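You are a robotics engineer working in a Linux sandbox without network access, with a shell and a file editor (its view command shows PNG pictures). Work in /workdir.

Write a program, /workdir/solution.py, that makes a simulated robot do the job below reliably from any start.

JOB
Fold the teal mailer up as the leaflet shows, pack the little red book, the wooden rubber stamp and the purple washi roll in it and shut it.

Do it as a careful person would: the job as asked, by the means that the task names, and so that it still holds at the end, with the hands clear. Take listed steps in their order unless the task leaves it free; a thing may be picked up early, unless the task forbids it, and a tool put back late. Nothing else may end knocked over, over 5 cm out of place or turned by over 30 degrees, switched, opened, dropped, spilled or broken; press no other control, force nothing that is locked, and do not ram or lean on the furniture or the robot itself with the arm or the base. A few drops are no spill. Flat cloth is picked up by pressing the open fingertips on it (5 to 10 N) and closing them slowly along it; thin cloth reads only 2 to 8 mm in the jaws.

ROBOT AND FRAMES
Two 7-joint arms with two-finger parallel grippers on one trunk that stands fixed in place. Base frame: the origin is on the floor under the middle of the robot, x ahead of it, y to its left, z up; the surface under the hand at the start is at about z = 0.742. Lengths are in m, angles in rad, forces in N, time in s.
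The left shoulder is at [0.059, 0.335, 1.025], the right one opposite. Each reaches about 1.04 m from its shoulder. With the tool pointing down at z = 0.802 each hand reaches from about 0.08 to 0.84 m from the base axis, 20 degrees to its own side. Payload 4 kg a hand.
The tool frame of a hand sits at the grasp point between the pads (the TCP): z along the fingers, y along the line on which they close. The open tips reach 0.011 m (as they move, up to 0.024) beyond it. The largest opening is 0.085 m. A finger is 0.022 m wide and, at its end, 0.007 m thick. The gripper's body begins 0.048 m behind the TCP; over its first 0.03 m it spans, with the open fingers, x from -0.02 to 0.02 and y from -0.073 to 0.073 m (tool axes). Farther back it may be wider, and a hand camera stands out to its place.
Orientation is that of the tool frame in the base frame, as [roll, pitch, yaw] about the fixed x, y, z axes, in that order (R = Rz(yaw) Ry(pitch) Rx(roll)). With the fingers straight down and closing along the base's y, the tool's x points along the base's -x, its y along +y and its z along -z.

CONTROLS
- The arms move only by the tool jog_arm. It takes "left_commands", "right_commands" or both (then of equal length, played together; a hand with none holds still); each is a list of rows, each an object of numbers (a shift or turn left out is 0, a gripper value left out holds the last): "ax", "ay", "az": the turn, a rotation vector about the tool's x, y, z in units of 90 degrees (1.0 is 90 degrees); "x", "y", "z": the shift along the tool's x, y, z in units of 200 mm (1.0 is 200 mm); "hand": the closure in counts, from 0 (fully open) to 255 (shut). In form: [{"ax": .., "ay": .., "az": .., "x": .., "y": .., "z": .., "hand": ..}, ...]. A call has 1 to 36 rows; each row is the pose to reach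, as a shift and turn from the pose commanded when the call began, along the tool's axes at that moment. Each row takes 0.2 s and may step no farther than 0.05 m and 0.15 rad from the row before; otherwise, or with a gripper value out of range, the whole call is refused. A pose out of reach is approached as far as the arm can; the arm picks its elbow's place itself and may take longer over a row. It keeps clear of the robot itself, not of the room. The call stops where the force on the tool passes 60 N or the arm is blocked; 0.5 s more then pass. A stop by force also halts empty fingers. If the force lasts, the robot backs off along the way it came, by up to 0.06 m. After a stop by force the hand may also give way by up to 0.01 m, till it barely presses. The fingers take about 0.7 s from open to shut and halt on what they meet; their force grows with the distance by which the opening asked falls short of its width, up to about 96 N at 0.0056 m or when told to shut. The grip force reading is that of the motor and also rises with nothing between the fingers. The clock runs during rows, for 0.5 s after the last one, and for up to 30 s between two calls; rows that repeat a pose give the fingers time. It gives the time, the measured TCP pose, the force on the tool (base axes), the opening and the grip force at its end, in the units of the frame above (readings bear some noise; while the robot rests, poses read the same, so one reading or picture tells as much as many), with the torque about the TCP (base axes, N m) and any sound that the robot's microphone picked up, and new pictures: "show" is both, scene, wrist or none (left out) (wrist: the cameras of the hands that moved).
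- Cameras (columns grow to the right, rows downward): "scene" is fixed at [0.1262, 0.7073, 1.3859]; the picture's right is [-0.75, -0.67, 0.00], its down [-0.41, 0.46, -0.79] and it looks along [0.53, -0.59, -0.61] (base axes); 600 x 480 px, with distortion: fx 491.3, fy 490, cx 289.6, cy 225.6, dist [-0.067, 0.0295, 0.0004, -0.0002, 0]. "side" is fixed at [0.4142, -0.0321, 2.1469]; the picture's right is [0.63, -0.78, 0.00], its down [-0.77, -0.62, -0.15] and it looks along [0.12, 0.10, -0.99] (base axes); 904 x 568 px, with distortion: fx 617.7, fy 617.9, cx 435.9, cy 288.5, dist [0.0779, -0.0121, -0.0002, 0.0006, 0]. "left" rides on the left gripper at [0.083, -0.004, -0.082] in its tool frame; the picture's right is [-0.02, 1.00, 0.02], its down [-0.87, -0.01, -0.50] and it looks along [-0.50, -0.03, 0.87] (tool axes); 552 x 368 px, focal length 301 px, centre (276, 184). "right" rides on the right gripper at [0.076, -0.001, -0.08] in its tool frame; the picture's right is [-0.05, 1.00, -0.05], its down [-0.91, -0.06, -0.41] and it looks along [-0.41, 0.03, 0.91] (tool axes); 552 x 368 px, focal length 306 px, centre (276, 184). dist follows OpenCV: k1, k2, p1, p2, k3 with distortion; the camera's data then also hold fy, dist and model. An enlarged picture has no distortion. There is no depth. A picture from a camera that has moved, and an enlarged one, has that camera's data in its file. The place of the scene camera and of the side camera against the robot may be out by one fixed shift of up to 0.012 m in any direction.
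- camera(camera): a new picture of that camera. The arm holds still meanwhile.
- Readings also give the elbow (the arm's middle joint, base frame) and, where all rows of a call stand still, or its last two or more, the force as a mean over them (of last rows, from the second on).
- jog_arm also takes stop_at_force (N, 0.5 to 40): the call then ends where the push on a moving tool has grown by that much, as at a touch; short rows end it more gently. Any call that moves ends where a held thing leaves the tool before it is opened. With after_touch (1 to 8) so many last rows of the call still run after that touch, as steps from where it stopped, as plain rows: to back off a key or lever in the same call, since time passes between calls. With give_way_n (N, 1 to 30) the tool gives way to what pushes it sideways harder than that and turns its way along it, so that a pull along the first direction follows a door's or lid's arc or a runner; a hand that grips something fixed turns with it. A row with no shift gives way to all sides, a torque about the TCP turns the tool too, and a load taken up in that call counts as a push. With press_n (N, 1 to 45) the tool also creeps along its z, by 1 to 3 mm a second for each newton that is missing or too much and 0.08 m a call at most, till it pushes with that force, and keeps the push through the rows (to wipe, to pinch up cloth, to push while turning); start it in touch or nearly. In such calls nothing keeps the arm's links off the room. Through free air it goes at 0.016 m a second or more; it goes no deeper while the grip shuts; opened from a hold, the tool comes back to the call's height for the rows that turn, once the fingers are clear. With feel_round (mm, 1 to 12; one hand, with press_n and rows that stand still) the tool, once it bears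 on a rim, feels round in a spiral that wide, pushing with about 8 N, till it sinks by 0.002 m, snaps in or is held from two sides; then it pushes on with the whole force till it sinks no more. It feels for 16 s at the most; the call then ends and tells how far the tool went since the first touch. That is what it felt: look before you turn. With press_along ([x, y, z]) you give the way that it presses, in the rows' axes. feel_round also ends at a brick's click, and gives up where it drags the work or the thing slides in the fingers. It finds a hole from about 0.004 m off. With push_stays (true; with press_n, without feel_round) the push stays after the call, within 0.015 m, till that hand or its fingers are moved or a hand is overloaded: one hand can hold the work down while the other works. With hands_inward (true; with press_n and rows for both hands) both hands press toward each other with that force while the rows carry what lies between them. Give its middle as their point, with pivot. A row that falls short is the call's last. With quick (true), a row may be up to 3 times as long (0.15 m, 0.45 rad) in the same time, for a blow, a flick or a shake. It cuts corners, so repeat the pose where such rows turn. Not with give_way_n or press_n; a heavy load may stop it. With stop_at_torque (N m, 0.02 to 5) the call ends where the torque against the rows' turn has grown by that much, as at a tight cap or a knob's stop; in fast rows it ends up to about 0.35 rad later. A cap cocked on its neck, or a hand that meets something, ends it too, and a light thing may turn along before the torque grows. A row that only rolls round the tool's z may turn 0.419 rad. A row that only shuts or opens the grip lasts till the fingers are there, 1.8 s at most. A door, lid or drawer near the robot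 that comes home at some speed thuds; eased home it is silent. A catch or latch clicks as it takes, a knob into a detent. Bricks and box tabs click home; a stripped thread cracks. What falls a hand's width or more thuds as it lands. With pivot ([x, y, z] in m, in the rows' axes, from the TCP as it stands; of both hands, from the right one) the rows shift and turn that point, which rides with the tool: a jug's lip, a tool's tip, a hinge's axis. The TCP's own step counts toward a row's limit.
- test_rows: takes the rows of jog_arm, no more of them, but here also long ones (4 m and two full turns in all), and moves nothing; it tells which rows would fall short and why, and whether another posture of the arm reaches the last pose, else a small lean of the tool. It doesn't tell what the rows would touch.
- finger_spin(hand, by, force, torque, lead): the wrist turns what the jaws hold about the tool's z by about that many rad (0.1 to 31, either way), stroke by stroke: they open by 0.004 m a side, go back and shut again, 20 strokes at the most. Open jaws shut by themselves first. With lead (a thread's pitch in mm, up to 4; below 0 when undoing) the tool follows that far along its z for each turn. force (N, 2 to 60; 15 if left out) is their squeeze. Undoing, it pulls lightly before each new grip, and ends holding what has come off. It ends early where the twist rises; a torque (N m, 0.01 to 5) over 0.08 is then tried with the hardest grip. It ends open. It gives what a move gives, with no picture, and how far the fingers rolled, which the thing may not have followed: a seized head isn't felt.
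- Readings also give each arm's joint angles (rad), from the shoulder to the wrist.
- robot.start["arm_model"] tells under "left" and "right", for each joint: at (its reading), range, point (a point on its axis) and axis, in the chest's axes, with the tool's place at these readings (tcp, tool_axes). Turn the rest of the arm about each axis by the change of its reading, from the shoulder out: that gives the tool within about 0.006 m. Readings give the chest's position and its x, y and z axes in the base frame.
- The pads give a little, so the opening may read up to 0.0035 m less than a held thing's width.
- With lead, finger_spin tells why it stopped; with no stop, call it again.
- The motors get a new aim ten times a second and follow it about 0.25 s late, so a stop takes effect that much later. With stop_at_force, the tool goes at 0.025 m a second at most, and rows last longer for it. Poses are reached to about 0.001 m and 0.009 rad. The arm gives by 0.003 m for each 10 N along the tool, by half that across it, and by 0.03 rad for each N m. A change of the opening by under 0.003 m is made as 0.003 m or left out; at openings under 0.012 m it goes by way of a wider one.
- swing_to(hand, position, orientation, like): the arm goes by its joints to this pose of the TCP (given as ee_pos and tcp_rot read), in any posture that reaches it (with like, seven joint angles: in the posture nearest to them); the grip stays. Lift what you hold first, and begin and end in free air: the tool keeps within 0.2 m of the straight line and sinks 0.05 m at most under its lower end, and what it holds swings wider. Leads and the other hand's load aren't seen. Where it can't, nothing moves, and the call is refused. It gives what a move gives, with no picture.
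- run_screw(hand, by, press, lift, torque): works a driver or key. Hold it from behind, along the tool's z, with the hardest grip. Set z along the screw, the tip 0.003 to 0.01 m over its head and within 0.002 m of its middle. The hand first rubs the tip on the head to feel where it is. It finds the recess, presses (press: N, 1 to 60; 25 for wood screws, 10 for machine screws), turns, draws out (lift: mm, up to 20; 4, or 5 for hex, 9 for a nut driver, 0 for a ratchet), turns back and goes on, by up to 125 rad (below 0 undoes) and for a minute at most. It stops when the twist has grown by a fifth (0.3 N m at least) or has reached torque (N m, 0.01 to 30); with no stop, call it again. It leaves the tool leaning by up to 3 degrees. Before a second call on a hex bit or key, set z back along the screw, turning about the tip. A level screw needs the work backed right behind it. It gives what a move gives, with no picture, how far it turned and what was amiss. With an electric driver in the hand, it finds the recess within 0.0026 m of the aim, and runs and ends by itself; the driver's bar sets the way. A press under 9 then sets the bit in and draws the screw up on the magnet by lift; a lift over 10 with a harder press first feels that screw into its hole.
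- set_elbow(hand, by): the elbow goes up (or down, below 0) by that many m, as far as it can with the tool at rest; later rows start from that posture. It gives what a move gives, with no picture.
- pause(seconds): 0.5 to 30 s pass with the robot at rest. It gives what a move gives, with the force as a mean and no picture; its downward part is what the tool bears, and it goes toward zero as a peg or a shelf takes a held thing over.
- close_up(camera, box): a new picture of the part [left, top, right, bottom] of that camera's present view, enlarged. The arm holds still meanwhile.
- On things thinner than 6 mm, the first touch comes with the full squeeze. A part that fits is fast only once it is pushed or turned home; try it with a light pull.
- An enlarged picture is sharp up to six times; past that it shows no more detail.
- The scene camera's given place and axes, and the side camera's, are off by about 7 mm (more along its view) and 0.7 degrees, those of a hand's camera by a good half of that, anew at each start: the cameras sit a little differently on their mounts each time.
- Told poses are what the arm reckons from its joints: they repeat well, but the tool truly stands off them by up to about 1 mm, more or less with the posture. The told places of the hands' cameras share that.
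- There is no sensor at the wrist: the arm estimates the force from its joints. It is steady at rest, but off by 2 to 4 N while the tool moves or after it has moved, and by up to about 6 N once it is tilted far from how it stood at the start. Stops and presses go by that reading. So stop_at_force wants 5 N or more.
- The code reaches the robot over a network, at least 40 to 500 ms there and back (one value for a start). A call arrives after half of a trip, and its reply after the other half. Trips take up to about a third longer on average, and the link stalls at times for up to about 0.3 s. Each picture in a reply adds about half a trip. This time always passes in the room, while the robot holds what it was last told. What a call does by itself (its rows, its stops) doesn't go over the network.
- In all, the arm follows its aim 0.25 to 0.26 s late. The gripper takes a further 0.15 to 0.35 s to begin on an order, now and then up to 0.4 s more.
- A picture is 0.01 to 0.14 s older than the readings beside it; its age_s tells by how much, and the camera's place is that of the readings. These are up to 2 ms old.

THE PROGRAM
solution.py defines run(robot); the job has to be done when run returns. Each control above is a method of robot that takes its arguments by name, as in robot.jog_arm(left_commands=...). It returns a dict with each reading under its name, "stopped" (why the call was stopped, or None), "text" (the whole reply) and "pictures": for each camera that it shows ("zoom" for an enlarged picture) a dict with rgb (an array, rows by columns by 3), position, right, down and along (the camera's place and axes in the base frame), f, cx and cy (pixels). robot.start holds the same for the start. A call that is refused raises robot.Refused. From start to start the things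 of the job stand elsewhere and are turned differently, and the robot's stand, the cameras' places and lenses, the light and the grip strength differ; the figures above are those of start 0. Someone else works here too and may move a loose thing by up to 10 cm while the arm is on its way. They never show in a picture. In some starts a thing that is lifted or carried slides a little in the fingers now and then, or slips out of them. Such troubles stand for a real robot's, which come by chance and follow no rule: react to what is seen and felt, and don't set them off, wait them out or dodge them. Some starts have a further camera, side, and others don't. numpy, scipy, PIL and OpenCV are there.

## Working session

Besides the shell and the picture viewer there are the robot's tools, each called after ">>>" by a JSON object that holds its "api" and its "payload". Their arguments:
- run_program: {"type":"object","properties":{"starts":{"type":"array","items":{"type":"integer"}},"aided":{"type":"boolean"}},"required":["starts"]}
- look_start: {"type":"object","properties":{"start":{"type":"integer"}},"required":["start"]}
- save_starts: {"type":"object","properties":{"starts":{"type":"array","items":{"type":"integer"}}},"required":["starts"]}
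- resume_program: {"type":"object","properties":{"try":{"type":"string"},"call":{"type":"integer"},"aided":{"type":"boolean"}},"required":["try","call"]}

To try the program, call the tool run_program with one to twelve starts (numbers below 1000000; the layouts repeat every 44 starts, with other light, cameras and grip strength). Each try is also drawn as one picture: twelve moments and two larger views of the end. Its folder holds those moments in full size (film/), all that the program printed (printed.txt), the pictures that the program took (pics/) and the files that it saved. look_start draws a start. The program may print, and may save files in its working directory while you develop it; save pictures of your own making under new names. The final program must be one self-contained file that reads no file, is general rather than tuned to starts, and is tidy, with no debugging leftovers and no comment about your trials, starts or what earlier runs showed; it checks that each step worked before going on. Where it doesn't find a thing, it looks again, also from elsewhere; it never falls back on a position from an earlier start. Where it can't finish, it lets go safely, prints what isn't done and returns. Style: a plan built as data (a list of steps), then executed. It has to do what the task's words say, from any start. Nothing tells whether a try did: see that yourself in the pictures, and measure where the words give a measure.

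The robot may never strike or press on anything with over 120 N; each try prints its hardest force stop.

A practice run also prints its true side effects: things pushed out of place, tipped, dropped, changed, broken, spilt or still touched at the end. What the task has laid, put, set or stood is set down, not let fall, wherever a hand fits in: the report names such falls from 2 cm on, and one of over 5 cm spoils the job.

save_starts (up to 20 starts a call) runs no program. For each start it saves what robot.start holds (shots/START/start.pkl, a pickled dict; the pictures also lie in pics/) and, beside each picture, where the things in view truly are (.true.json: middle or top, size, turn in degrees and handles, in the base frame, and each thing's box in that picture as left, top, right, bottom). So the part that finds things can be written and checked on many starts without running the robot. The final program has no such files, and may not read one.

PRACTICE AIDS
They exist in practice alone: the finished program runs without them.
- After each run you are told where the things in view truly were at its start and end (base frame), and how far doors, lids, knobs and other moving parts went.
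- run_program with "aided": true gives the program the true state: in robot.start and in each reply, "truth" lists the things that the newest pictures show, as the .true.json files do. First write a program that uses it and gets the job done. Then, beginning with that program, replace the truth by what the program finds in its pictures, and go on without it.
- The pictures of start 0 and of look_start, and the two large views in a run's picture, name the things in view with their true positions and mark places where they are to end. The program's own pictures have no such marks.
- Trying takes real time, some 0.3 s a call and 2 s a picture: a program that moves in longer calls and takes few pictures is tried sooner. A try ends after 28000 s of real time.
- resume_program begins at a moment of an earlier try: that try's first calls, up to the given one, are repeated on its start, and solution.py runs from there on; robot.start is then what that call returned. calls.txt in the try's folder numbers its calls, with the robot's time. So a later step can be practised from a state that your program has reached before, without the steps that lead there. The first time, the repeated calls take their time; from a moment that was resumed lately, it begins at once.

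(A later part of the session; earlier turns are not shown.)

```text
truly, parts that move: teal mailer lid turns from 90 (shut) to 0 (open) degrees: -0 at the start, -26.5 to 91.5 on the way, 91.5 at the end; teal mailer back wall turns from 90 (shut) to 0 (open) degrees: -0 at the start, -0 to 163.2 on the way, 90.8 at the end; teal mailer right lid wing turns from 90 (shut) to 0 (open) degrees: 0 at the start, 0 to 160.3 on the way, 94.1 at the end; teal mailer right back ear turns from 90 (shut) to 0 (open) degrees: 0 at the start, -78.8 to 164.4 on the way, 89.5 at the end; teal mailer tuck flap turns from 90 (shut) to 0 (open) degrees: -0 at the start, -0.9 to 109.8 on the way, 88.1 at the end; teal mailer left lid wing turns from 90 (shut) to 0 (open) degrees: 0 at the start, 0 to 159.8 on the way, 93.8 at the end; teal mailer left back ear turns from 90 (shut) to 0 (open) degrees: 0 at the start, -78.8 to 167.4 on the way, 89.5 at the end; teal mailer right outer wall turns from 90 (shut) to 0 (open) degrees: -0 at the start, -0 to 90.4 on the way, 89.6 at the end

start 47: the program ran to its end; ended at 723 s after 382 calls; force stops 0; side effects: none; picture: runs/043_start47/film.png
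truly, at the start (base frame, m): teal mailer middle [0.447, 0.299, 0.739], turned -115.0 degrees; little red book middle [0.57, -0.097, 0.751], turned -175.0 degrees; teal mailer inside top [0.451, 0.298, 0.74], turned -115.0 degrees; wooden rubber stamp middle [0.481, -0.114, 0.752], turned 85.0 degrees; purple washi roll middle [0.397, -0.117, 0.752], turned 18.0 degrees; teal mailer left outer wall middle [0.505, 0.421, 0.739], turned to -0.0 degrees (shut 90.0, open 0.0); teal mailer left wall top middle [0.522, 0.457, 0.739], turned to 0.0 degrees (shut 90.0, open 0.0); teal mailer left front ear middle [0.414, 0.449, 0.739], turned to -0.0 degrees (shut 90.0, open 0.0); teal mailer left inner wall middle [0.539, 0.493, 0.739], turned to 0.0 degrees (shut 90.0, open 0.0); teal mailer left back ear middle [0.585, 0.369, 0.739], turned to 0.0 degrees (shut 90.0, open 0.0); teal mailer front wall middle [0.361, 0.34, 0.739], turned to 0.0 degrees (shut 90.0, open 0.0); order board middle [0.491, -0.12, 0.744], turned -88.0 degrees; teal mailer back wall middle [0.534, 0.258, 0.739], turned to -0.0 degrees (shut 90.0, open 0.0); teal mailer left lid wing middle [0.667, 0.321, 0.739], turned to 0.0 degrees (shut 90.0, open 0.0); teal mailer lid middle [0.618, 0.218, 0.739], turned to -0.0 degrees (shut 90.0, open 0.0); teal mailer right front ear middle [0.31, 0.23, 0.739], turned to -0.0 degrees (shut 90.0, open 0.0)
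truly, at the end (base frame, m): teal mailer middle [0.498, 0.201, 0.739], turned -90.0 degrees; little red book middle [0.503, 0.244, 0.748], turned -1.0 degrees; teal mailer inside top [0.502, 0.201, 0.74], turned -90.0 degrees; wooden rubber stamp middle [0.475, 0.174, 0.749], turned 90.0 degrees; purple washi roll middle [0.522, 0.17, 0.749], turned 47.0 degrees; teal mailer left wall top middle [0.499, 0.297, 0.812], turned to 87.7 degrees (shut 90.0, open 0.0); teal mailer right wall top middle [0.497, 0.106, 0.812], turned to 86.3 degrees (shut 90.0, open 0.0); teal mailer left lid wing middle [0.501, 0.287, 0.782], turned to 92.1 degrees (shut 90.0, open 0.0); teal mailer left front ear middle [0.466, 0.297, 0.774], turned to 89.5 degrees (shut 90.0, open 0.0); teal mailer lid middle [0.499, 0.201, 0.81], turned to 91.5 degrees (shut 90.0, open 0.0); teal mailer right back ear middle [0.529, 0.106, 0.774], turned to 89.5 degrees (shut 90.0, open 0.0); teal mailer left inner wall middle [0.499, 0.293, 0.776], turned to 91.7 degrees (shut 90.0, open 0.0); teal mailer left outer wall middle [0.499, 0.3, 0.776], turned to 89.6 degrees (shut 90.0, open 0.0); teal mailer right outer wall middle [0.497, 0.103, 0.776], turned to 89.6 degrees (shut 90.0, open 0.0); teal mailer right lid wing middle [0.499, 0.116, 0.782], turned to 93.2 degrees (shut 90.0, open 0.0); teal mailer left back ear middle [0.531, 0.296, 0.774], turned to 89.5 degrees (shut 90.0, open 0.0)
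truly, parts that move: teal mailer left outer wall turns from 90 (shut) to 0 (open) degrees: -0 at the start, -0 to 90.3 on the way, 89.6 at the end; teal mailer left wall top turns from 90 (shut) to 0 (open) degrees: 0 at the start, 0 to 98.3 on the way, 87.7 at the end; teal mailer left front ear turns from 90 (shut) to 0 (open) degrees: -0 at the start, -78.9 to 172 on the way, 89.5 at the end; teal mailer left inner wall turns from 90 (shut) to 0 (open) degrees: 0 at the start, 0 to 110.3 on the way, 91.7 at the end; teal mailer left back ear turns from 90 (shut) to 0 (open) degrees: 0 at the start, -78.8 to 167.7 on the way, 89.5 at the end; teal mailer front wall turns from 90 (shut) to 0 (open) degrees: 0 at the start, 0 to 161.6 on the way, 89.4 at the end; teal mailer back wall turns from 90 (shut) to 0 (open) degrees: -0 at the start, -0 to 163.1 on the way, 90.8 at the end; teal mailer left lid wing turns from 90 (shut) to 0 (open) degrees: 0 at the start, 0 to 157.2 on the way, 92.1 at the end

start 48: the program ran to its end; ended at 694 s after 385 calls; force stops 0; side effects: none; picture: runs/043_start48/film.png
truly, at the start (base frame, m): teal mailer middle [0.499, 0.203, 0.739], turned -116.0 degrees; little red book middle [0.529, -0.239, 0.751], turned 22.0 degrees; teal mailer inside top [0.502, 0.201, 0.741], turned -116.0 degrees; wooden rubber stamp middle [0.439, -0.234, 0.752], turned 65.0 degrees; purple washi roll middle [0.37, -0.235, 0.751], turned -155.0 degrees; teal mailer front wall middle [0.413, 0.244, 0.739], turned to 0.0 degrees (shut 90.0, open 0.0); order board middle [0.454, -0.226, 0.745], turned -92.0 degrees; teal mailer left outer wall middle [0.557, 0.324, 0.739], turned to -0.0 degrees (shut 90.0,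 open 0.0); teal mailer left front ear middle [0.466, 0.353, 0.739], turned to -0.0 degrees (shut 90.0, open 0.0); teal mailer back wall middle [0.585, 0.161, 0.739], turned to -0.0 degrees (shut 90.0, open 0.0); teal mailer left wall top middle [0.574, 0.36, 0.739], turned to 0.0 degrees (shut 90.0, open 0.0); teal mailer left back ear middle [0.636, 0.271, 0.739], turned to 0.0 degrees (shut 90.0, open 0.0); teal mailer right front ear middle [0.361, 0.134, 0.739], turned to -0.0 degrees (shut 90.0, open 0.0); teal mailer right outer wall middle [0.44, 0.081, 0.739], turned to -0.0 degrees (shut 90.0, open 0.0); teal mailer left inner wall middle [0.591, 0.396, 0.739], turned to 0.0 degrees (shut 90.0, open 0.0); teal mailer right back ear middle [0.531, 0.053, 0.739], turned to 0.0 degrees (shut 90.0, open 0.0)
truly, at the end (base frame, m): teal mailer middle [0.511, 0.209, 0.739], turned -88.0 degrees; little red book middle [0.509, 0.255, 0.748], turned -179.0 degrees; teal mailer inside top [0.515, 0.209, 0.741], turned -88.0 degrees; wooden rubber stamp middle [0.487, 0.179, 0.749], turned 92.0 degrees; purple washi roll middle [0.535, 0.177, 0.748], turned -124.0 degrees; teal mailer tuck flap middle [0.441, 0.207, 0.871], turned to 43.6 degrees (shut 90.0, open 0.0); teal mailer left lid wing middle [0.503, 0.294, 0.822], turned to 92.4 degrees (shut 90.0, open 0.0); teal mailer left wall top middle [0.508, 0.304, 0.812], turned to 88.6 degrees (shut 90.0, open 0.0); teal mailer lid middle [0.521, 0.209, 0.844], turned to 54.9 degrees (shut 90.0, open 0.0); teal mailer right wall top middle [0.514, 0.113, 0.812], turned to 85.5 degrees (shut 90.0, open 0.0); teal mailer right lid wing middle [0.508, 0.123, 0.822], turned to 92.9 degrees (shut 90.0, open 0.0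); teal mailer right back ear middle [0.545, 0.114, 0.774], turned to 89.5 degrees (shut 90.0, open 0.0); teal mailer left front ear middle [0.476, 0.303, 0.774], turned to 89.5 degrees (shut 90.0, open 0.0); teal mailer left inner wall middle [0.508, 0.3, 0.776], turned to 90.8 degrees (shut 90.0, open 0.0); teal mailer left outer wall middle [0.508, 0.307, 0.776], turned to 89.6 degrees (shut 90.0, open 0.0); teal mailer right outer wall middle [0.514, 0.11, 0.776], turned to 89.7 degrees (shut 90.0, open 0.0)
truly, parts that move: teal mailer front wall turns from 90 (shut) to 0 (open) degrees: 0 at the start, 0 to 161.7 on the way, 90.9 at the end; teal mailer left outer wall turns from 90 (shut) to 0 (open) degrees: -0 at the start, -0 to 90.3 on the way, 89.6 at the end; teal mailer left front ear turns from 90 (shut) to 0 (open) degrees: -0 at the start, -78.9 to 172 on the way, 89.5 at the end; teal mailer back wall turns from 90 (shut) to 0 (open) degrees: -0 at the start, -0 to 163.2 on the way, 91.1 at the end; teal mailer left wall top turns from 90 (shut) to 0 (open) degrees: 0 at the start, 0 to 98.7 on the way, 88.6 at the end; teal mailer left back ear turns from 90 (shut) to 0 (open) degrees: 0 at the start, -78.8 to 164.6 on the way, 89.5 at the end; teal mailer right front ear turns from 90 (shut) to 0 (open) degrees: -0 at the start, -78.9 to 171.3 on the way, 89.5 at the end; teal mailer right outer wall turns from 90 (shut) to 0 (open) degrees: -0 at the start, -0 to 90.4 on the way, 89.7 at the end
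EXC 31 the lid does not go all the way down

start 50: the program ran to its end; ended at 797 s after 381 calls; force stops 0; side effects: none; picture: runs/043_start50/film.png
truly, at the start (base frame, m): teal mailer middle [0.488, 0.225, 0.735], turned -90.0 degrees; little red book middle [0.645, -0.223, 0.747], turned 87.0 degrees; teal mailer inside top [0.492, 0.225, 0.736], turned -90.0 degrees; wooden rubber stamp middle [0.557, -0.21, 0.748], turned 165.0 degrees; purple washi roll middle [0.483, -0.219, 0.748], turned -2.0 degrees; order board middle [0.553, -0.229, 0.74], turned -94.0 degrees; teal mailer front wall middle [0.392, 0.226, 0.735], turned to -0.0 degrees (shut 90.0, open 0.0); teal mailer left outer wall middle [0.489, 0.36, 0.735], turned to -0.0 degrees (shut 90.0, open 0.0); teal mailer back wall middle [0.583, 0.225, 0.735], turned to -0.0 degrees (shut 90.0, open 0.0); teal mailer left front ear middle [0.394, 0.347, 0.735], turned to -0.0 degrees (shut 90.0, open 0.0); teal mailer right inner wall middle [0.486, 0.011, 0.735], turned to 0.0 degrees (shut 90.0, open 0.0); teal mailer left back ear middle [0.583, 0.346, 0.735], turned to 0.0 degrees (shut 90.0, open 0.0); teal mailer left wall top middle [0.489, 0.4, 0.735], turned to 0.0 degrees (shut 90.0, open 0.0); teal mailer right outer wall middle [0.487, 0.09, 0.735], turned to -0.0 degrees (shut 90.0, open 0.0); folded red t-shirt middle [0.682, -0.448, 0.763]; teal mailer right front ear middle [0.393, 0.105, 0.735], turned to -0.0 degrees (shut 90.0, open 0.0)
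truly, at the end (base frame, m): teal mailer middle [0.496, 0.201, 0.735], turned -89.0 degrees; little red book middle [0.499, 0.245, 0.744], turned 1.0 degrees; teal mailer inside top [0.5, 0.201, 0.736], turned -89.0 degrees; wooden rubber stamp middle [0.473, 0.173, 0.745], turned -89.0 degrees; purple washi roll middle [0.521, 0.171, 0.745], turned 28.0 degrees; teal mailer left wall top middle [0.495, 0.296, 0.808], turned to 87.3 degrees (shut 90.0, open 0.0); teal mailer right wall top middle [0.497, 0.106, 0.808], turned to 86.7 degrees (shut 90.0, open 0.0); teal mailer left lid wing middle [0.497, 0.286, 0.778], turned to 93.5 degrees (shut 90.0, open 0.0); teal mailer lid middle [0.497, 0.201, 0.805], turned to 91.5 degrees (shut 90.0, open 0.0); teal mailer left front ear middle [0.462, 0.296, 0.77], turned to 89.5 degrees (shut 90.0, open 0.0); teal mailer left inner wall middle [0.495, 0.292, 0.772], turned to 92.2 degrees (shut 90.0, open 0.0); teal mailer left outer wall middle [0.495, 0.299, 0.772], turned to 89.6 degrees (shut 90.0, open 0.0); teal mailer right outer wall middle [0.498, 0.102, 0.772], turned to 89.6 degrees (shut 90.0, open 0.0); teal mailer right lid wing middle [0.499, 0.116, 0.778], turned to 94.4 degrees (shut 90.0, open 0.0); teal mailer right inner wall middle [0.497, 0.11, 0.772], turned to 92.7 degrees (shut 90.0, open 0.0); teal mailer left back ear middle [0.527, 0.296, 0.77], turned to 89.5 degrees (shut 90.0, open 0.0)
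truly, parts that move: teal mailer front wall turns from 90 (shut) to 0 (open) degrees: -0 at the start, -0 to 161.6 on the way, 89.3 at the end; teal mailer left outer wall turns from 90 (shut) to 0 (open) degrees: -0 at the start, -0 to 90.4 on the way, 89.6 at the end; teal mailer back wall turns from 90 (shut) to 0 (open) degrees: -0 at the start, -0 to 162.9 on the way, 90.8 at the end; teal mailer left front ear turns from 90 (shut) to 0 (open) degrees: -0 at the start, -78.9 to 171.9 on the way, 89.5 at the end; teal mailer right inner wall turns from 90 (shut) to 0 (open) degrees: 0 at the start, 0 to 109.9 on the way, 92.7 at the end; teal mailer left back ear turns from 90 (shut) to 0 (open) degrees: 0 at the start, -78.8 to 166.9 on the way, 89.5 at the end; teal mailer left wall top turns from 90 (shut) to 0 (open) degrees: 0 at the start, 0 to 99 on the way, 87.3 at the end; teal mailer right outer wall turns from 90 (shut) to 0 (open) degrees: -0 at the start, -0 to 90.4 on the way, 89.6 at the end

start 51: the program ran to its end; ended at 708 s after 388 calls; force stops 0; side effects: none; picture: runs/043_start51/film.png
truly, at the start (base frame, m): teal mailer middle [0.412, 0.214, 0.746], turned -77.0 degrees; little red book middle [0.519, -0.209, 0.759], turned 142.0 degrees; teal mailer inside top [0.415, 0.214, 0.748], turned -77.0 degrees; wooden rubber stamp middle [0.43, -0.226, 0.759], turned 111.0 degrees; purple washi roll middle [0.345, -0.231, 0.759], turned -171.0 degrees; order board middle [0.439, -0.217, 0.752], turned -94.0 degrees; teal mailer right inner wall middle [0.46, 0.005, 0.746], turned to 0.0 degrees (shut 90.0, open 0.0); teal mailer back wall middle [0.505, 0.235, 0.746], turned to -0.0 degrees (shut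 90.0, open 0.0); folded red t-shirt middle [0.573, -0.432, 0.775]; teal mailer lid middle [0.596, 0.257, 0.746], turned to -0.0 degrees (shut 90.0, open 0.0); teal mailer left back ear middle [0.475, 0.353, 0.746], turned to 0.0 degrees (shut 90.0, open 0.0); teal mailer right wall top middle [0.451, 0.043, 0.746], turned to 0.0 degrees (shut 90.0, open 0.0); folded red t-shirt middle [0.577, -0.425, 0.755]; teal mailer right back ear middle [0.531, 0.117, 0.746], turned to 0.0 degrees (shut 90.0, open 0.0); teal mailer left outer wall middle [0.381, 0.345, 0.746], turned to -0.0 degrees (shut 90.0, open 0.0); teal mailer left lid wing middle [0.57, 0.368, 0.746], turned to 0.0 degrees (shut 90.0, open 0.0)
truly, at the end (base frame, m): teal mailer middle [0.511, 0.202, 0.746], turned -89.0 degrees; little red book middle [0.513, 0.246, 0.756], turned 179.0 degrees; teal mailer inside top [0.515, 0.202, 0.748], turned -89.0 degrees; wooden rubber stamp middle [0.486, 0.174, 0.756], turned -90.0 degrees; purple washi roll middle [0.538, 0.171, 0.756], turned -140.0 degrees; teal mailer tuck flap middle [0.442, 0.202, 0.889], turned to 22.1 degrees (shut 90.0, open 0.0); teal mailer left lid wing middle [0.506, 0.288, 0.828], turned to 93.0 degrees (shut 90.0, open 0.0); teal mailer left wall top middle [0.51, 0.297, 0.819], turned to 86.9 degrees (shut 90.0, open 0.0); teal mailer lid middle [0.522, 0.202, 0.851], turned to 55.6 degrees (shut 90.0, open 0.0); teal mailer right wall top middle [0.512, 0.107, 0.819], turned to 87.3 degrees (shut 90.0, open 0.0); teal mailer right lid wing middle [0.507, 0.116, 0.828], turned to 92.5 degrees (shut 90.0, open 0.0); teal mailer right back ear middle [0.544, 0.107, 0.781], turned to 89.5 degrees (shut 90.0, open 0.0); teal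 mailer left front ear middle [0.478, 0.297, 0.781], turned to 89.5 degrees (shut 90.0, open 0.0); teal mailer left inner wall middle [0.51, 0.294, 0.784], turned to 92.5 degrees (shut 90.0, open 0.0); teal mailer left outer wall middle [0.51, 0.301, 0.783], turned to 89.6 degrees (shut 90.0, open 0.0); teal mailer right outer wall middle [0.512, 0.104, 0.783], turned to 89.6 degrees (shut 90.0, open 0.0)
truly, parts that move: teal mailer right inner wall turns from 90 (shut) to 0 (open) degrees: 0 at the start, 0 to 108.8 on the way, 92.1 at the end; teal mailer back wall turns from 90 (shut) to 0 (open) degrees: -0 at the start, -0 to 163.2 on the way, 91 at the end; teal mailer lid turns from 90 (shut) to 0 (open) degrees: -0 at the start, -26.5 to 89.8 on the way, 55.6 at the end; teal mailer left back ear turns from 90 (shut) to 0 (open) degrees: 0 at the start, -78.8 to 167.1 on the way, 89.5 at the end; teal mailer right wall top turns from 90 (shut) to 0 (open) degrees: 0 at the start, -0.4 to 99.3 on the way, 87.3 at the end; teal mailer right back ear turns from 90 (shut) to 0 (open) degrees: 0 at the start, -78.8 to 163.1 on the way, 89.5 at the end; teal mailer left outer wall turns from 90 (shut) to 0 (open) degrees: -0 at the start, -0 to 90.3 on the way, 89.6 at the end; teal mailer left lid wing turns from 90 (shut) to 0 (open) degrees: 0 at the start, 0 to 159.1 on the way, 93 at the end
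EXC 31 the lid does not go all the way down

start 52: the program ran to its end; ended at 646 s after 378 calls; force stops 0; side effects: mailer back is still touched; mailer lid is still touched; mailer flap is still touched; picture: runs/043_start52/film.png
truly, at the start (base frame, m): teal mailer middle [0.394, 0.217, 0.737], turned -81.0 degrees; little red book middle [0.635, -0.159, 0.749], turned -172.0 degrees; teal mailer inside top [0.398, 0.217, 0.739], turned -81.0 degrees; wooden rubber stamp middle [0.552, -0.196, 0.75], turned -78.0 degrees; purple washi roll middle [0.479, -0.192, 0.749], turned -158.0 degrees; teal mailer back wall middle [0.488, 0.232, 0.737], turned to -0.0 degrees (shut 90.0, open 0.0); order board middle [0.563, -0.174, 0.743], turned -87.0 degrees; teal mailer lid middle [0.581, 0.247, 0.737], turned to -0.0 degrees (shut 90.0, open 0.0); teal mailer left back ear middle [0.468, 0.351, 0.737], turned to 0.0 degrees (shut 90.0, open 0.0); teal mailer right back ear middle [0.506, 0.112, 0.737], turned to 0.0 degrees (shut 90.0, open 0.0); teal mailer left lid wing middle [0.563, 0.36, 0.737], turned to 0.0 degrees (shut 90.0, open 0.0); teal mailer right lid wing middle [0.599, 0.134, 0.737], turned to 0.0 degrees (shut 90.0, open 0.0); teal mailer left outer wall middle [0.373, 0.35, 0.737], turned to -0.0 degrees (shut 90.0, open 0.0); teal mailer right outer wall middle [0.415, 0.083, 0.737], turned to -0.0 degrees (shut 90.0, open 0.0); teal mailer tuck flap middle [0.67, 0.261, 0.737], turned to -0.0 degrees (shut 90.0, open 0.0); teal mailer front wall middle [0.3, 0.202, 0.737], turned to -0.0 degrees (shut 90.0, open 0.0)
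truly, at the end (base frame, m): teal mailer middle [0.533, 0.202, 0.737], turned -88.0 degrees; little red book middle [0.538, 0.248, 0.747], turned 0.0 degrees; wooden rubber stamp middle [0.51, 0.172, 0.747], turned -88.0 degrees; purple washi roll middle [0.56, 0.168, 0.747], turned -133.0 degrees; teal mailer lid middle [0.535, 0.202, 0.823], turned to 76.2 degrees (shut 90.0, open 0.0); teal mailer tuck flap middle [0.471, 0.2, 0.804], turned to 88.3 degrees (shut 90.0, open 0.0); teal mailer back wall middle [0.592, 0.204, 0.774], turned to 91.1 degrees (shut 90.0, open 0.0); teal mailer front wall middle [0.475, 0.2, 0.774], turned to 91.1 degrees (shut 90.0, open 0.0); teal mailer right back ear middle [0.569, 0.108, 0.772], turned to 89.5 degrees (shut 90.0, open 0.0); teal mailer right lid wing middle [0.532, 0.116, 0.797], turned to 93.7 degrees (shut 90.0, open 0.0); teal mailer right wall top middle [0.537, 0.107, 0.811], turned to 89.3 degrees (shut 90.0, open 0.0); teal mailer right inner wall middle [0.537, 0.11, 0.775], turned to 90.1 degrees (shut 90.0, open 0.0); teal mailer right front ear middle [0.505, 0.106, 0.772], turned to 89.5 degrees (shut 90.0, open 0.0); teal mailer right outer wall middle [0.537, 0.103, 0.774], turned to 89.6 degrees (shut 90.0, open 0.0); teal mailer left lid wing middle [0.526, 0.287, 0.797], turned to 92.4 degrees (shut 90.0, open 0.0); teal mailer left wall top middle [0.53, 0.297, 0.811], turned to 87.6 degrees (shut 90.0, open 0.0)
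truly, parts that move: teal mailer back wall turns from 90 (shut) to 0 (open) degrees: -0 at the start, -0 to 152.4 on the way, 91.1 at the end; teal mailer lid turns from 90 (shut) to 0 (open) degrees: -0 at the start, -5.7 to 76.2 on the way, 76.2 at the end; teal mailer left back ear turns from 90 (shut) to 0 (open) degrees: 0 at the start, -39.9 to 159.9 on the way, 89.5 at the end; teal mailer right back ear turns from 90 (shut) to 0 (open) degrees: 0 at the start, -39.9 to 162.1 on the way, 89.5 at the end; teal mailer left lid wing turns from 90 (shut) to 0 (open) degrees: 0 at the start, -0.2 to 157.9 on the way, 92.4 at the end; teal mailer right lid wing turns from 90 (shut) to 0 (open) degrees: 0 at the start, 0 to 160.1 on the way, 93.7 at the end; teal mailer left outer wall turns from 90 (shut) to 0 (open) degrees: -0 at the start, -0 to 90.4 on the way, 89.6 at the end; teal mailer right outer wall turns from 90 (shut) to 0 (open) degrees: -0 at the start, -0 to 90.3 on the way, 89.6 at the end
EXC 30 the lid panel stands at 77 degrees

start 53: the program ran to its end; ended at 663 s after 391 calls; force stops 0; side effects: none; picture: runs/043_start53/film.png
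truly, at the start (base frame, m): teal mailer middle [0.42, 0.274, 0.744], turned -61.0 degrees; little red book middle [0.546, -0.142, 0.756], turned -148.0 degrees; teal mailer inside top [0.423, 0.276, 0.745], turned -61.0 degrees; wooden rubber stamp middle [0.436, -0.144, 0.757], turned 117.0 degrees; purple washi roll middle [0.368, -0.183, 0.756], turned -52.0 degrees; teal mailer right back ear middle [0.561, 0.213, 0.744], turned to 0.0 degrees (shut 90.0, open 0.0); teal mailer right outer wall middle [0.485, 0.156, 0.744], turned to -0.0 degrees (shut 90.0, open 0.0); order board middle [0.457, -0.151, 0.749], turned -85.0 degrees; teal mailer back wall middle [0.504, 0.32, 0.744], turned to -0.0 degrees (shut 90.0, open 0.0); teal mailer right wall top middle [0.504, 0.121, 0.744], turned to 0.0 degrees (shut 90.0, open 0.0); teal mailer right front ear middle [0.396, 0.122, 0.744], turned to -0.0 degrees (shut 90.0, open 0.0); teal mailer right inner wall middle [0.523, 0.086, 0.744], turned to 0.0 degrees (shut 90.0, open 0.0); teal mailer right lid wing middle [0.641, 0.265, 0.744], turned to 0.0 degrees (shut 90.0, open 0.0); teal mailer front wall middle [0.337, 0.228, 0.744], turned to 0.0 degrees (shut 90.0, open 0.0); teal mailer lid middle [0.586, 0.365, 0.744], turned to -0.0 degrees (shut 90.0, open 0.0); teal mailer left back ear middle [0.444, 0.426, 0.744], turned to 0.0 degrees (shut 90.0, open 0.0)
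truly, at the end (base frame, m): teal mailer middle [0.492, 0.199, 0.744], turned -90.0 degrees; little red book middle [0.497, 0.248, 0.753], turned -2.0 degrees; teal mailer inside top [0.496, 0.199, 0.745], turned -90.0 degrees; wooden rubber stamp middle [0.47, 0.173, 0.754], turned -90.0 degrees; purple washi roll middle [0.519, 0.17, 0.753], turned -22.0 degrees; teal mailer left wall top middle [0.492, 0.295, 0.817], turned to 87.0 degrees (shut 90.0, open 0.0); teal mailer right wall top middle [0.492, 0.104, 0.817], turned to 90.8 degrees (shut 90.0, open 0.0); teal mailer left lid wing middle [0.493, 0.285, 0.787], turned to 93.2 degrees (shut 90.0, open 0.0); teal mailer lid middle [0.492, 0.199, 0.815], turned to 91.5 degrees (shut 90.0, open 0.0); teal mailer right back ear middle [0.524, 0.104, 0.779], turned to 89.5 degrees (shut 90.0, open 0.0); teal mailer left front ear middle [0.459, 0.295, 0.779], turned to 89.5 degrees (shut 90.0, open 0.0); teal mailer left inner wall middle [0.492, 0.291, 0.781], turned to 92.5 degrees (shut 90.0, open 0.0); teal mailer left outer wall middle [0.492, 0.298, 0.781], turned to 89.6 degrees (shut 90.0, open 0.0); teal mailer right outer wall middle [0.492, 0.101, 0.781], turned to 89.6 degrees (shut 90.0, open 0.0); teal mailer right lid wing middle [0.493, 0.114, 0.787], turned to 94.1 degrees (shut 90.0, open 0.0); teal mailer right inner wall middle [0.492, 0.108, 0.781], turned to 88.6 degrees (shut 90.0, open 0.0)
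truly, parts that move: teal mailer right back ear turns from 90 (shut) to 0 (open) degrees: 0 at the start, -78.8 to 164.6 on the way, 89.5 at the end; teal mailer right outer wall turns from 90 (shut) to 0 (open) degrees: -0 at the start, -0 to 90.4 on the way, 89.6 at the end; teal mailer back wall turns from 90 (shut) to 0 (open) degrees: -0 at the start, -0 to 163 on the way, 90.8 at the end; teal mailer right wall top turns from 90 (shut) to 0 (open) degrees: 0 at the start, -0.4 to 99 on the way, 90.8 at the end; teal mailer right front ear turns from 90 (shut) to 0 (open) degrees: -0 at the start, -78.6 to 172 on the way, 89.5 at the end; teal mailer right inner wall turns from 90 (shut) to 0 (open) degrees: 0 at the start, 0 to 110.7 on the way, 88.6 at the end; teal mailer right lid wing turns from 90 (shut) to 0 (open) degrees: 0 at the start, 0 to 161 on the way, 94.1 at the end; teal mailer front wall turns from 90 (shut) to 0 (open) degrees: 0 at the start, 0 to 161.4 on the way, 89.4 at the end

start 55: the program ran to its end; ended at 679 s after 389 calls; force stops 0; side effects: none; picture: runs/043_start55/film.png
truly, at the start (base frame, m): teal mailer middle [0.436, 0.256, 0.737], turned -58.0 degrees; little red book middle [0.542, -0.22, 0.749], turned -13.0 degrees; teal mailer inside top [0.44, 0.258, 0.738], turned -58.0 degrees; wooden rubber stamp middle [0.461, -0.191, 0.75], turned -37.0 degrees; purple washi roll middle [0.369, -0.2, 0.749], turned -20.0 degrees; teal mailer back wall middle [0.517, 0.306, 0.737], turned to -0.0 degrees (shut 90.0, open 0.0); teal mailer right outer wall middle [0.508, 0.141, 0.737], turned to -0.0 degrees (shut 90.0, open 0.0); teal mailer right back ear middle [0.58, 0.202, 0.737],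 turned to 0.0 degrees (shut 90.0, open 0.0); teal mailer right wall top middle [0.529, 0.107, 0.737], turned to 0.0 degrees (shut 90.0, open 0.0); teal mailer front wall middle [0.355, 0.205, 0.737], turned to 0.0 degrees (shut 90.0, open 0.0); teal mailer right front ear middle [0.421, 0.103, 0.737], turned to -0.0 degrees (shut 90.0, open 0.0); teal mailer right inner wall middle [0.549, 0.074, 0.737], turned to 0.0 degrees (shut 90.0, open 0.0); teal mailer lid middle [0.597, 0.356, 0.737], turned to -0.0 degrees (shut 90.0, open 0.0); teal mailer right lid wing middle [0.657, 0.259, 0.737], turned to 0.0 degrees (shut 90.0, open 0.0); order board middle [0.452, -0.217, 0.742], turned -88.0 degrees; teal mailer left back ear middle [0.452, 0.408, 0.737], turned to 0.0 degrees (shut 90.0, open 0.0)
truly, at the end (base frame, m): teal mailer middle [0.496, 0.199, 0.737], turned -89.0 degrees; little red book middle [0.494, 0.249, 0.746], turned 179.0 degrees; teal mailer inside top [0.5, 0.199, 0.738], turned -89.0 degrees; wooden rubber stamp middle [0.47, 0.171, 0.747], turned 91.0 degrees; purple washi roll middle [0.521, 0.169, 0.746], turned 12.0 degrees; teal mailer left wall top middle [0.495, 0.294, 0.81], turned to 87.3 degrees (shut 90.0, open 0.0); teal mailer right wall top middle [0.498, 0.104, 0.81], turned to 86.3 degrees (shut 90.0, open 0.0); teal mailer left lid wing middle [0.497, 0.284, 0.78], turned to 94.1 degrees (shut 90.0, open 0.0); teal mailer right back ear middle [0.53, 0.104, 0.771], turned to 89.5 degrees (shut 90.0, open 0.0); teal mailer lid middle [0.497, 0.199, 0.807], turned to 91.5 degrees (shut 90.0, open 0.0); teal mailer left front ear middle [0.462, 0.294, 0.772], turned to 89.5 degrees (shut 90.0, open 0.0); teal mailer left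 inner wall middle [0.495, 0.29, 0.774], turned to 92.1 degrees (shut 90.0, open 0.0); teal mailer left outer wall middle [0.495, 0.298, 0.773], turned to 89.6 degrees (shut 90.0, open 0.0); teal mailer right outer wall middle [0.498, 0.101, 0.773], turned to 89.6 degrees (shut 90.0, open 0.0); teal mailer right lid wing middle [0.499, 0.114, 0.78], turned to 94.3 degrees (shut 90.0, open 0.0); teal mailer right inner wall middle [0.498, 0.108, 0.774], turned to 93.1 degrees (shut 90.0, open 0.0)
truly, parts that move: teal mailer back wall turns from 90 (shut) to 0 (open) degrees: -0 at the start, -0 to 163.3 on the way, 90.8 at the end; teal mailer right outer wall turns from 90 (shut) to 0 (open) degrees: -0 at the start, -0 to 90.4 on the way, 89.6 at the end; teal mailer right back ear turns from 90 (shut) to 0 (open) degrees: 0 at the start, -78.8 to 166.5 on the way, 89.5 at the end; teal mailer right wall top turns from 90 (shut) to 0 (open) degrees: 0 at the start, -0.3 to 99 on the way, 86.3 at the end; teal mailer front wall turns from 90 (shut) to 0 (open) degrees: 0 at the start, 0 to 161.5 on the way, 89.4 at the end; teal mailer right front ear turns from 90 (shut) to 0 (open) degrees: -0 at the start, -78.8 to 172 on the way, 89.5 at the end; teal mailer right inner wall turns from 90 (shut) to 0 (open) degrees: 0 at the start, 0 to 109.7 on the way, 93.1 at the end; teal mailer lid turns from 90 (shut) to 0 (open) degrees: -0 at the start, -26.7 to 91.5 on the way, 91.5 at the end

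start 56: the program ran to its end; ended at 618 s after 378 calls; force stops 0; side effects: none; picture: runs/043_start56/film.png
truly, at the start (base frame, m): teal mailer middle [0.499, 0.275, 0.742], turned -54.0 degrees; little red book middle [0.536, -0.2, 0.754], turned -96.0 degrees; teal mailer inside top [0.502, 0.277, 0.743], turned -54.0 degrees; wooden rubber stamp middle [0.47, -0.193, 0.755], turned 90.0 degrees; purple washi roll middle [0.409, -0.179, 0.754], turned -54.0 degrees; order board middle [0.48, -0.196, 0.747], turned -97.0 degrees; folded red t-shirt middle [0.59, -0.426, 0.77]; folded red t-shirt middle [0.596, -0.419, 0.75]; teal mailer front wall middle [0.422, 0.219, 0.742], turned to 0.0 degrees (shut 90.0, open 0.0); teal mailer back wall middle [0.576, 0.332, 0.742], turned to -0.0 degrees (shut 90.0, open 0.0); teal mailer right outer wall middle [0.579, 0.166, 0.742], turned to -0.0 degrees (shut 90.0, open 0.0); teal mailer right front ear middle [0.495, 0.121, 0.742], turned to -0.0 degrees (shut 90.0, open 0.0); teal mailer left outer wall middle [0.419, 0.384, 0.742], turned to -0.0 degrees (shut 90.0, open 0.0); teal mailer left front ear middle [0.351, 0.317, 0.742], turned to -0.0 degrees (shut 90.0, open 0.0); teal mailer right back ear middle [0.646, 0.233, 0.742], turned to 0.0 degrees (shut 90.0, open 0.0); teal mailer right wall top middle [0.602, 0.134, 0.742], turned to 0.0 degrees (shut 90.0, open 0.0)
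truly, at the end (base frame, m): teal mailer middle [0.496, 0.201, 0.742], turned -90.0 degrees; little red book middle [0.497, 0.244, 0.751], turned 179.0 degrees; wooden rubber stamp middle [0.475, 0.173, 0.752], turned 90.0 degrees; purple washi roll middle [0.525, 0.171, 0.751], turned -24.0 degrees; teal mailer left wall top middle [0.496, 0.296, 0.815], turned to 88.6 degrees (shut 90.0, open 0.0); teal mailer right wall top middle [0.497, 0.106, 0.815], turned to 88.8 degrees (shut 90.0, open 0.0); teal mailer left lid wing middle [0.498, 0.286, 0.786], turned to 94.1 degrees (shut 90.0, open 0.0); teal mailer lid middle [0.497, 0.201, 0.813], turned to 91.5 degrees (shut 90.0, open 0.0); teal mailer right back ear middle [0.529, 0.106, 0.777], turned to 89.5 degrees (shut 90.0, open 0.0); teal mailer left front ear middle [0.463, 0.296, 0.777], turned to 89.5 degrees (shut 90.0, open 0.0); teal mailer left inner wall middle [0.496, 0.293, 0.779], turned to 90.8 degrees (shut 90.0, open 0.0); teal mailer left outer wall middle [0.496, 0.3, 0.779], turned to 89.6 degrees (shut 90.0, open 0.0); teal mailer right outer wall middle [0.497, 0.103, 0.779], turned to 89.6 degrees (shut 90.0, open 0.0); teal mailer right lid wing middle [0.499, 0.116, 0.785], turned to 93.6 degrees (shut 90.0, open 0.0); teal mailer right inner wall middle [0.497, 0.11, 0.779], turned to 90.6 degrees (shut 90.0, open 0.0); teal mailer left back ear middle [0.528, 0.296, 0.777], turned to 89.5 degrees (shut 90.0, open 0.0)
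truly, parts that move: teal mailer front wall turns from 90 (shut) to 0 (open) degrees: 0 at the start, 0 to 161.3 on the way, 89.4 at the end; teal mailer back wall turns from 90 (shut) to 0 (open) degrees: -0 at the start, -0 to 163.1 on the way, 90.8 at the end; teal mailer right outer wall turns from 90 (shut) to 0 (open) degrees: -0 at the start, -0 to 90.4 on the way, 89.6 at the end; teal mailer right front ear turns from 90 (shut) to 0 (open) degrees: -0 at the start, -78 to 171.9 on the way, 89.5 at the end; teal mailer left outer wall turns from 90 (shut) to 0 (open) degrees: -0 at the start, -0 to 90.3 on the way, 89.6 at the end; teal mailer left front ear turns from 90 (shut) to 0 (open) degrees: -0 at the start, -78 to 171.2 on the way, 89.5 at the end; teal mailer right back ear turns from 90 (shut) to 0 (open) degrees: 0 at the start, -78.8 to 163 on the way, 89.5 at the end; teal mailer right wall top turns from 90 (shut) to 0 (open) degrees: 0 at the start, -0.4 to 98.8 on the way, 88.8 at the end

start 57: the program ran to its end; ended at 637 s after 382 calls; force stops 0; side effects: none; picture: runs/043_start57/film.png
truly, at the start (base frame, m): teal mailer middle [0.49, 0.216, 0.737], turned -94.0 degrees; little red book middle [0.613, -0.203, 0.75], turned 12.0 degrees; teal mailer inside top [0.494, 0.216, 0.739], turned -94.0 degrees; wooden rubber stamp middle [0.537, -0.206, 0.75], turned 94.0 degrees; purple washi roll middle [0.471, -0.174, 0.75], turned 130.0 degrees; teal mailer left back ear middle [0.592, 0.331, 0.737], turned to 0.0 degrees (shut 90.0, open 0.0); teal mailer left outer wall middle [0.499, 0.351, 0.737], turned to -0.0 degrees (shut 90.0, open 0.0); teal mailer left wall top middle [0.502, 0.391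, 0.737], turned to 0.0 degrees (shut 90.0, open 0.0); teal mailer back wall middle [0.585, 0.21, 0.737], turned to -0.0 degrees (shut 90.0, open 0.0); teal mailer left inner wall middle [0.505, 0.43, 0.737], turned to 0.0 degrees (shut 90.0, open 0.0); teal mailer left lid wing middle [0.687, 0.317, 0.737], turned to 0.0 degrees (shut 90.0, open 0.0); teal mailer left front ear middle [0.404, 0.344, 0.737], turned to -0.0 degrees (shut 90.0, open 0.0); teal mailer lid middle [0.679, 0.203, 0.737], turned to -0.0 degrees (shut 90.0, open 0.0); teal mailer front wall middle [0.395, 0.223, 0.737], turned to 0.0 degrees (shut 90.0, open 0.0); teal mailer right back ear middle [0.576, 0.089, 0.737], turned to 0.0 degrees (shut 90.0, open 0.0); order board middle [0.546, -0.199, 0.743], turned -91.0 degrees
truly, at the end (base frame, m): teal mailer middle [0.497, 0.198, 0.737], turned -90.0 degrees; little red book middle [0.498, 0.249, 0.747], turned 178.0 degrees; teal mailer inside top [0.501, 0.198, 0.739], turned -90.0 degrees; wooden rubber stamp middle [0.474, 0.17, 0.747], turned 90.0 degrees; purple washi roll middle [0.523, 0.167, 0.747], turned 161.0 degrees; teal mailer left wall top middle [0.497, 0.293, 0.811], turned to 85.9 degrees (shut 90.0, open 0.0); teal mailer right wall top middle [0.497, 0.103, 0.811], turned to 88.0 degrees (shut 90.0, open 0.0); teal mailer left lid wing middle [0.499, 0.284, 0.781], turned to 92.8 degrees (shut 90.0, open 0.0); teal mailer lid middle [0.497, 0.198, 0.808], turned to 91.5 degrees (shut 90.0, open 0.0); teal mailer left front ear middle [0.464, 0.293, 0.773], turned to 89.5 degrees (shut 90.0, open 0.0); teal mailer right back ear middle [0.529, 0.103, 0.772], turned to 89.5 degrees (shut 90.0, open 0.0); teal mailer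 left inner wall middle [0.497, 0.289, 0.775], turned to 93.5 degrees (shut 90.0, open 0.0); teal mailer left outer wall middle [0.497, 0.296, 0.774], turned to 89.6 degrees (shut 90.0, open 0.0); teal mailer right outer wall middle [0.497, 0.099, 0.774], turned to 89.6 degrees (shut 90.0, open 0.0); teal mailer right lid wing middle [0.498, 0.113, 0.781], turned to 94.0 degrees (shut 90.0, open 0.0); teal mailer left back ear middle [0.529, 0.293, 0.772], turned to 89.5 degrees (shut 90.0, open 0.0)
truly, parts that move: teal mailer left back ear turns from 90 (shut) to 0 (open) degrees: 0 at the start, -78.8 to 165.6 on the way, 89.5 at the end; teal mailer left outer wall turns from 90 (shut) to 0 (open) degrees: -0 at the start, -0 to 90.3 on the way, 89.6 at the end; teal mailer left wall top turns from 90 (shut) to 0 (open) degrees: 0 at the start, 0 to 98.4 on the way, 85.9 at the end; teal mailer back wall turns from 90 (shut) to 0 (open) degrees: -0 at the start, -0 to 163 on the way, 90.8 at the end; teal mailer left inner wall turns from 90 (shut) to 0 (open) degrees: 0 at the start, 0 to 110.7 on the way, 93.5 at the end; teal mailer left lid wing turns from 90 (shut) to 0 (open) degrees: 0 at the start, -0.1 to 159 on the way, 92.8 at the end; teal mailer left front ear turns from 90 (shut) to 0 (open) degrees: -0 at the start, -78.9 to 172 on the way, 89.5 at the end; teal mailer lid turns from 90 (shut) to 0 (open) degrees: -0 at the start, -26.2 to 91.5 on the way, 91.5 at the end
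```

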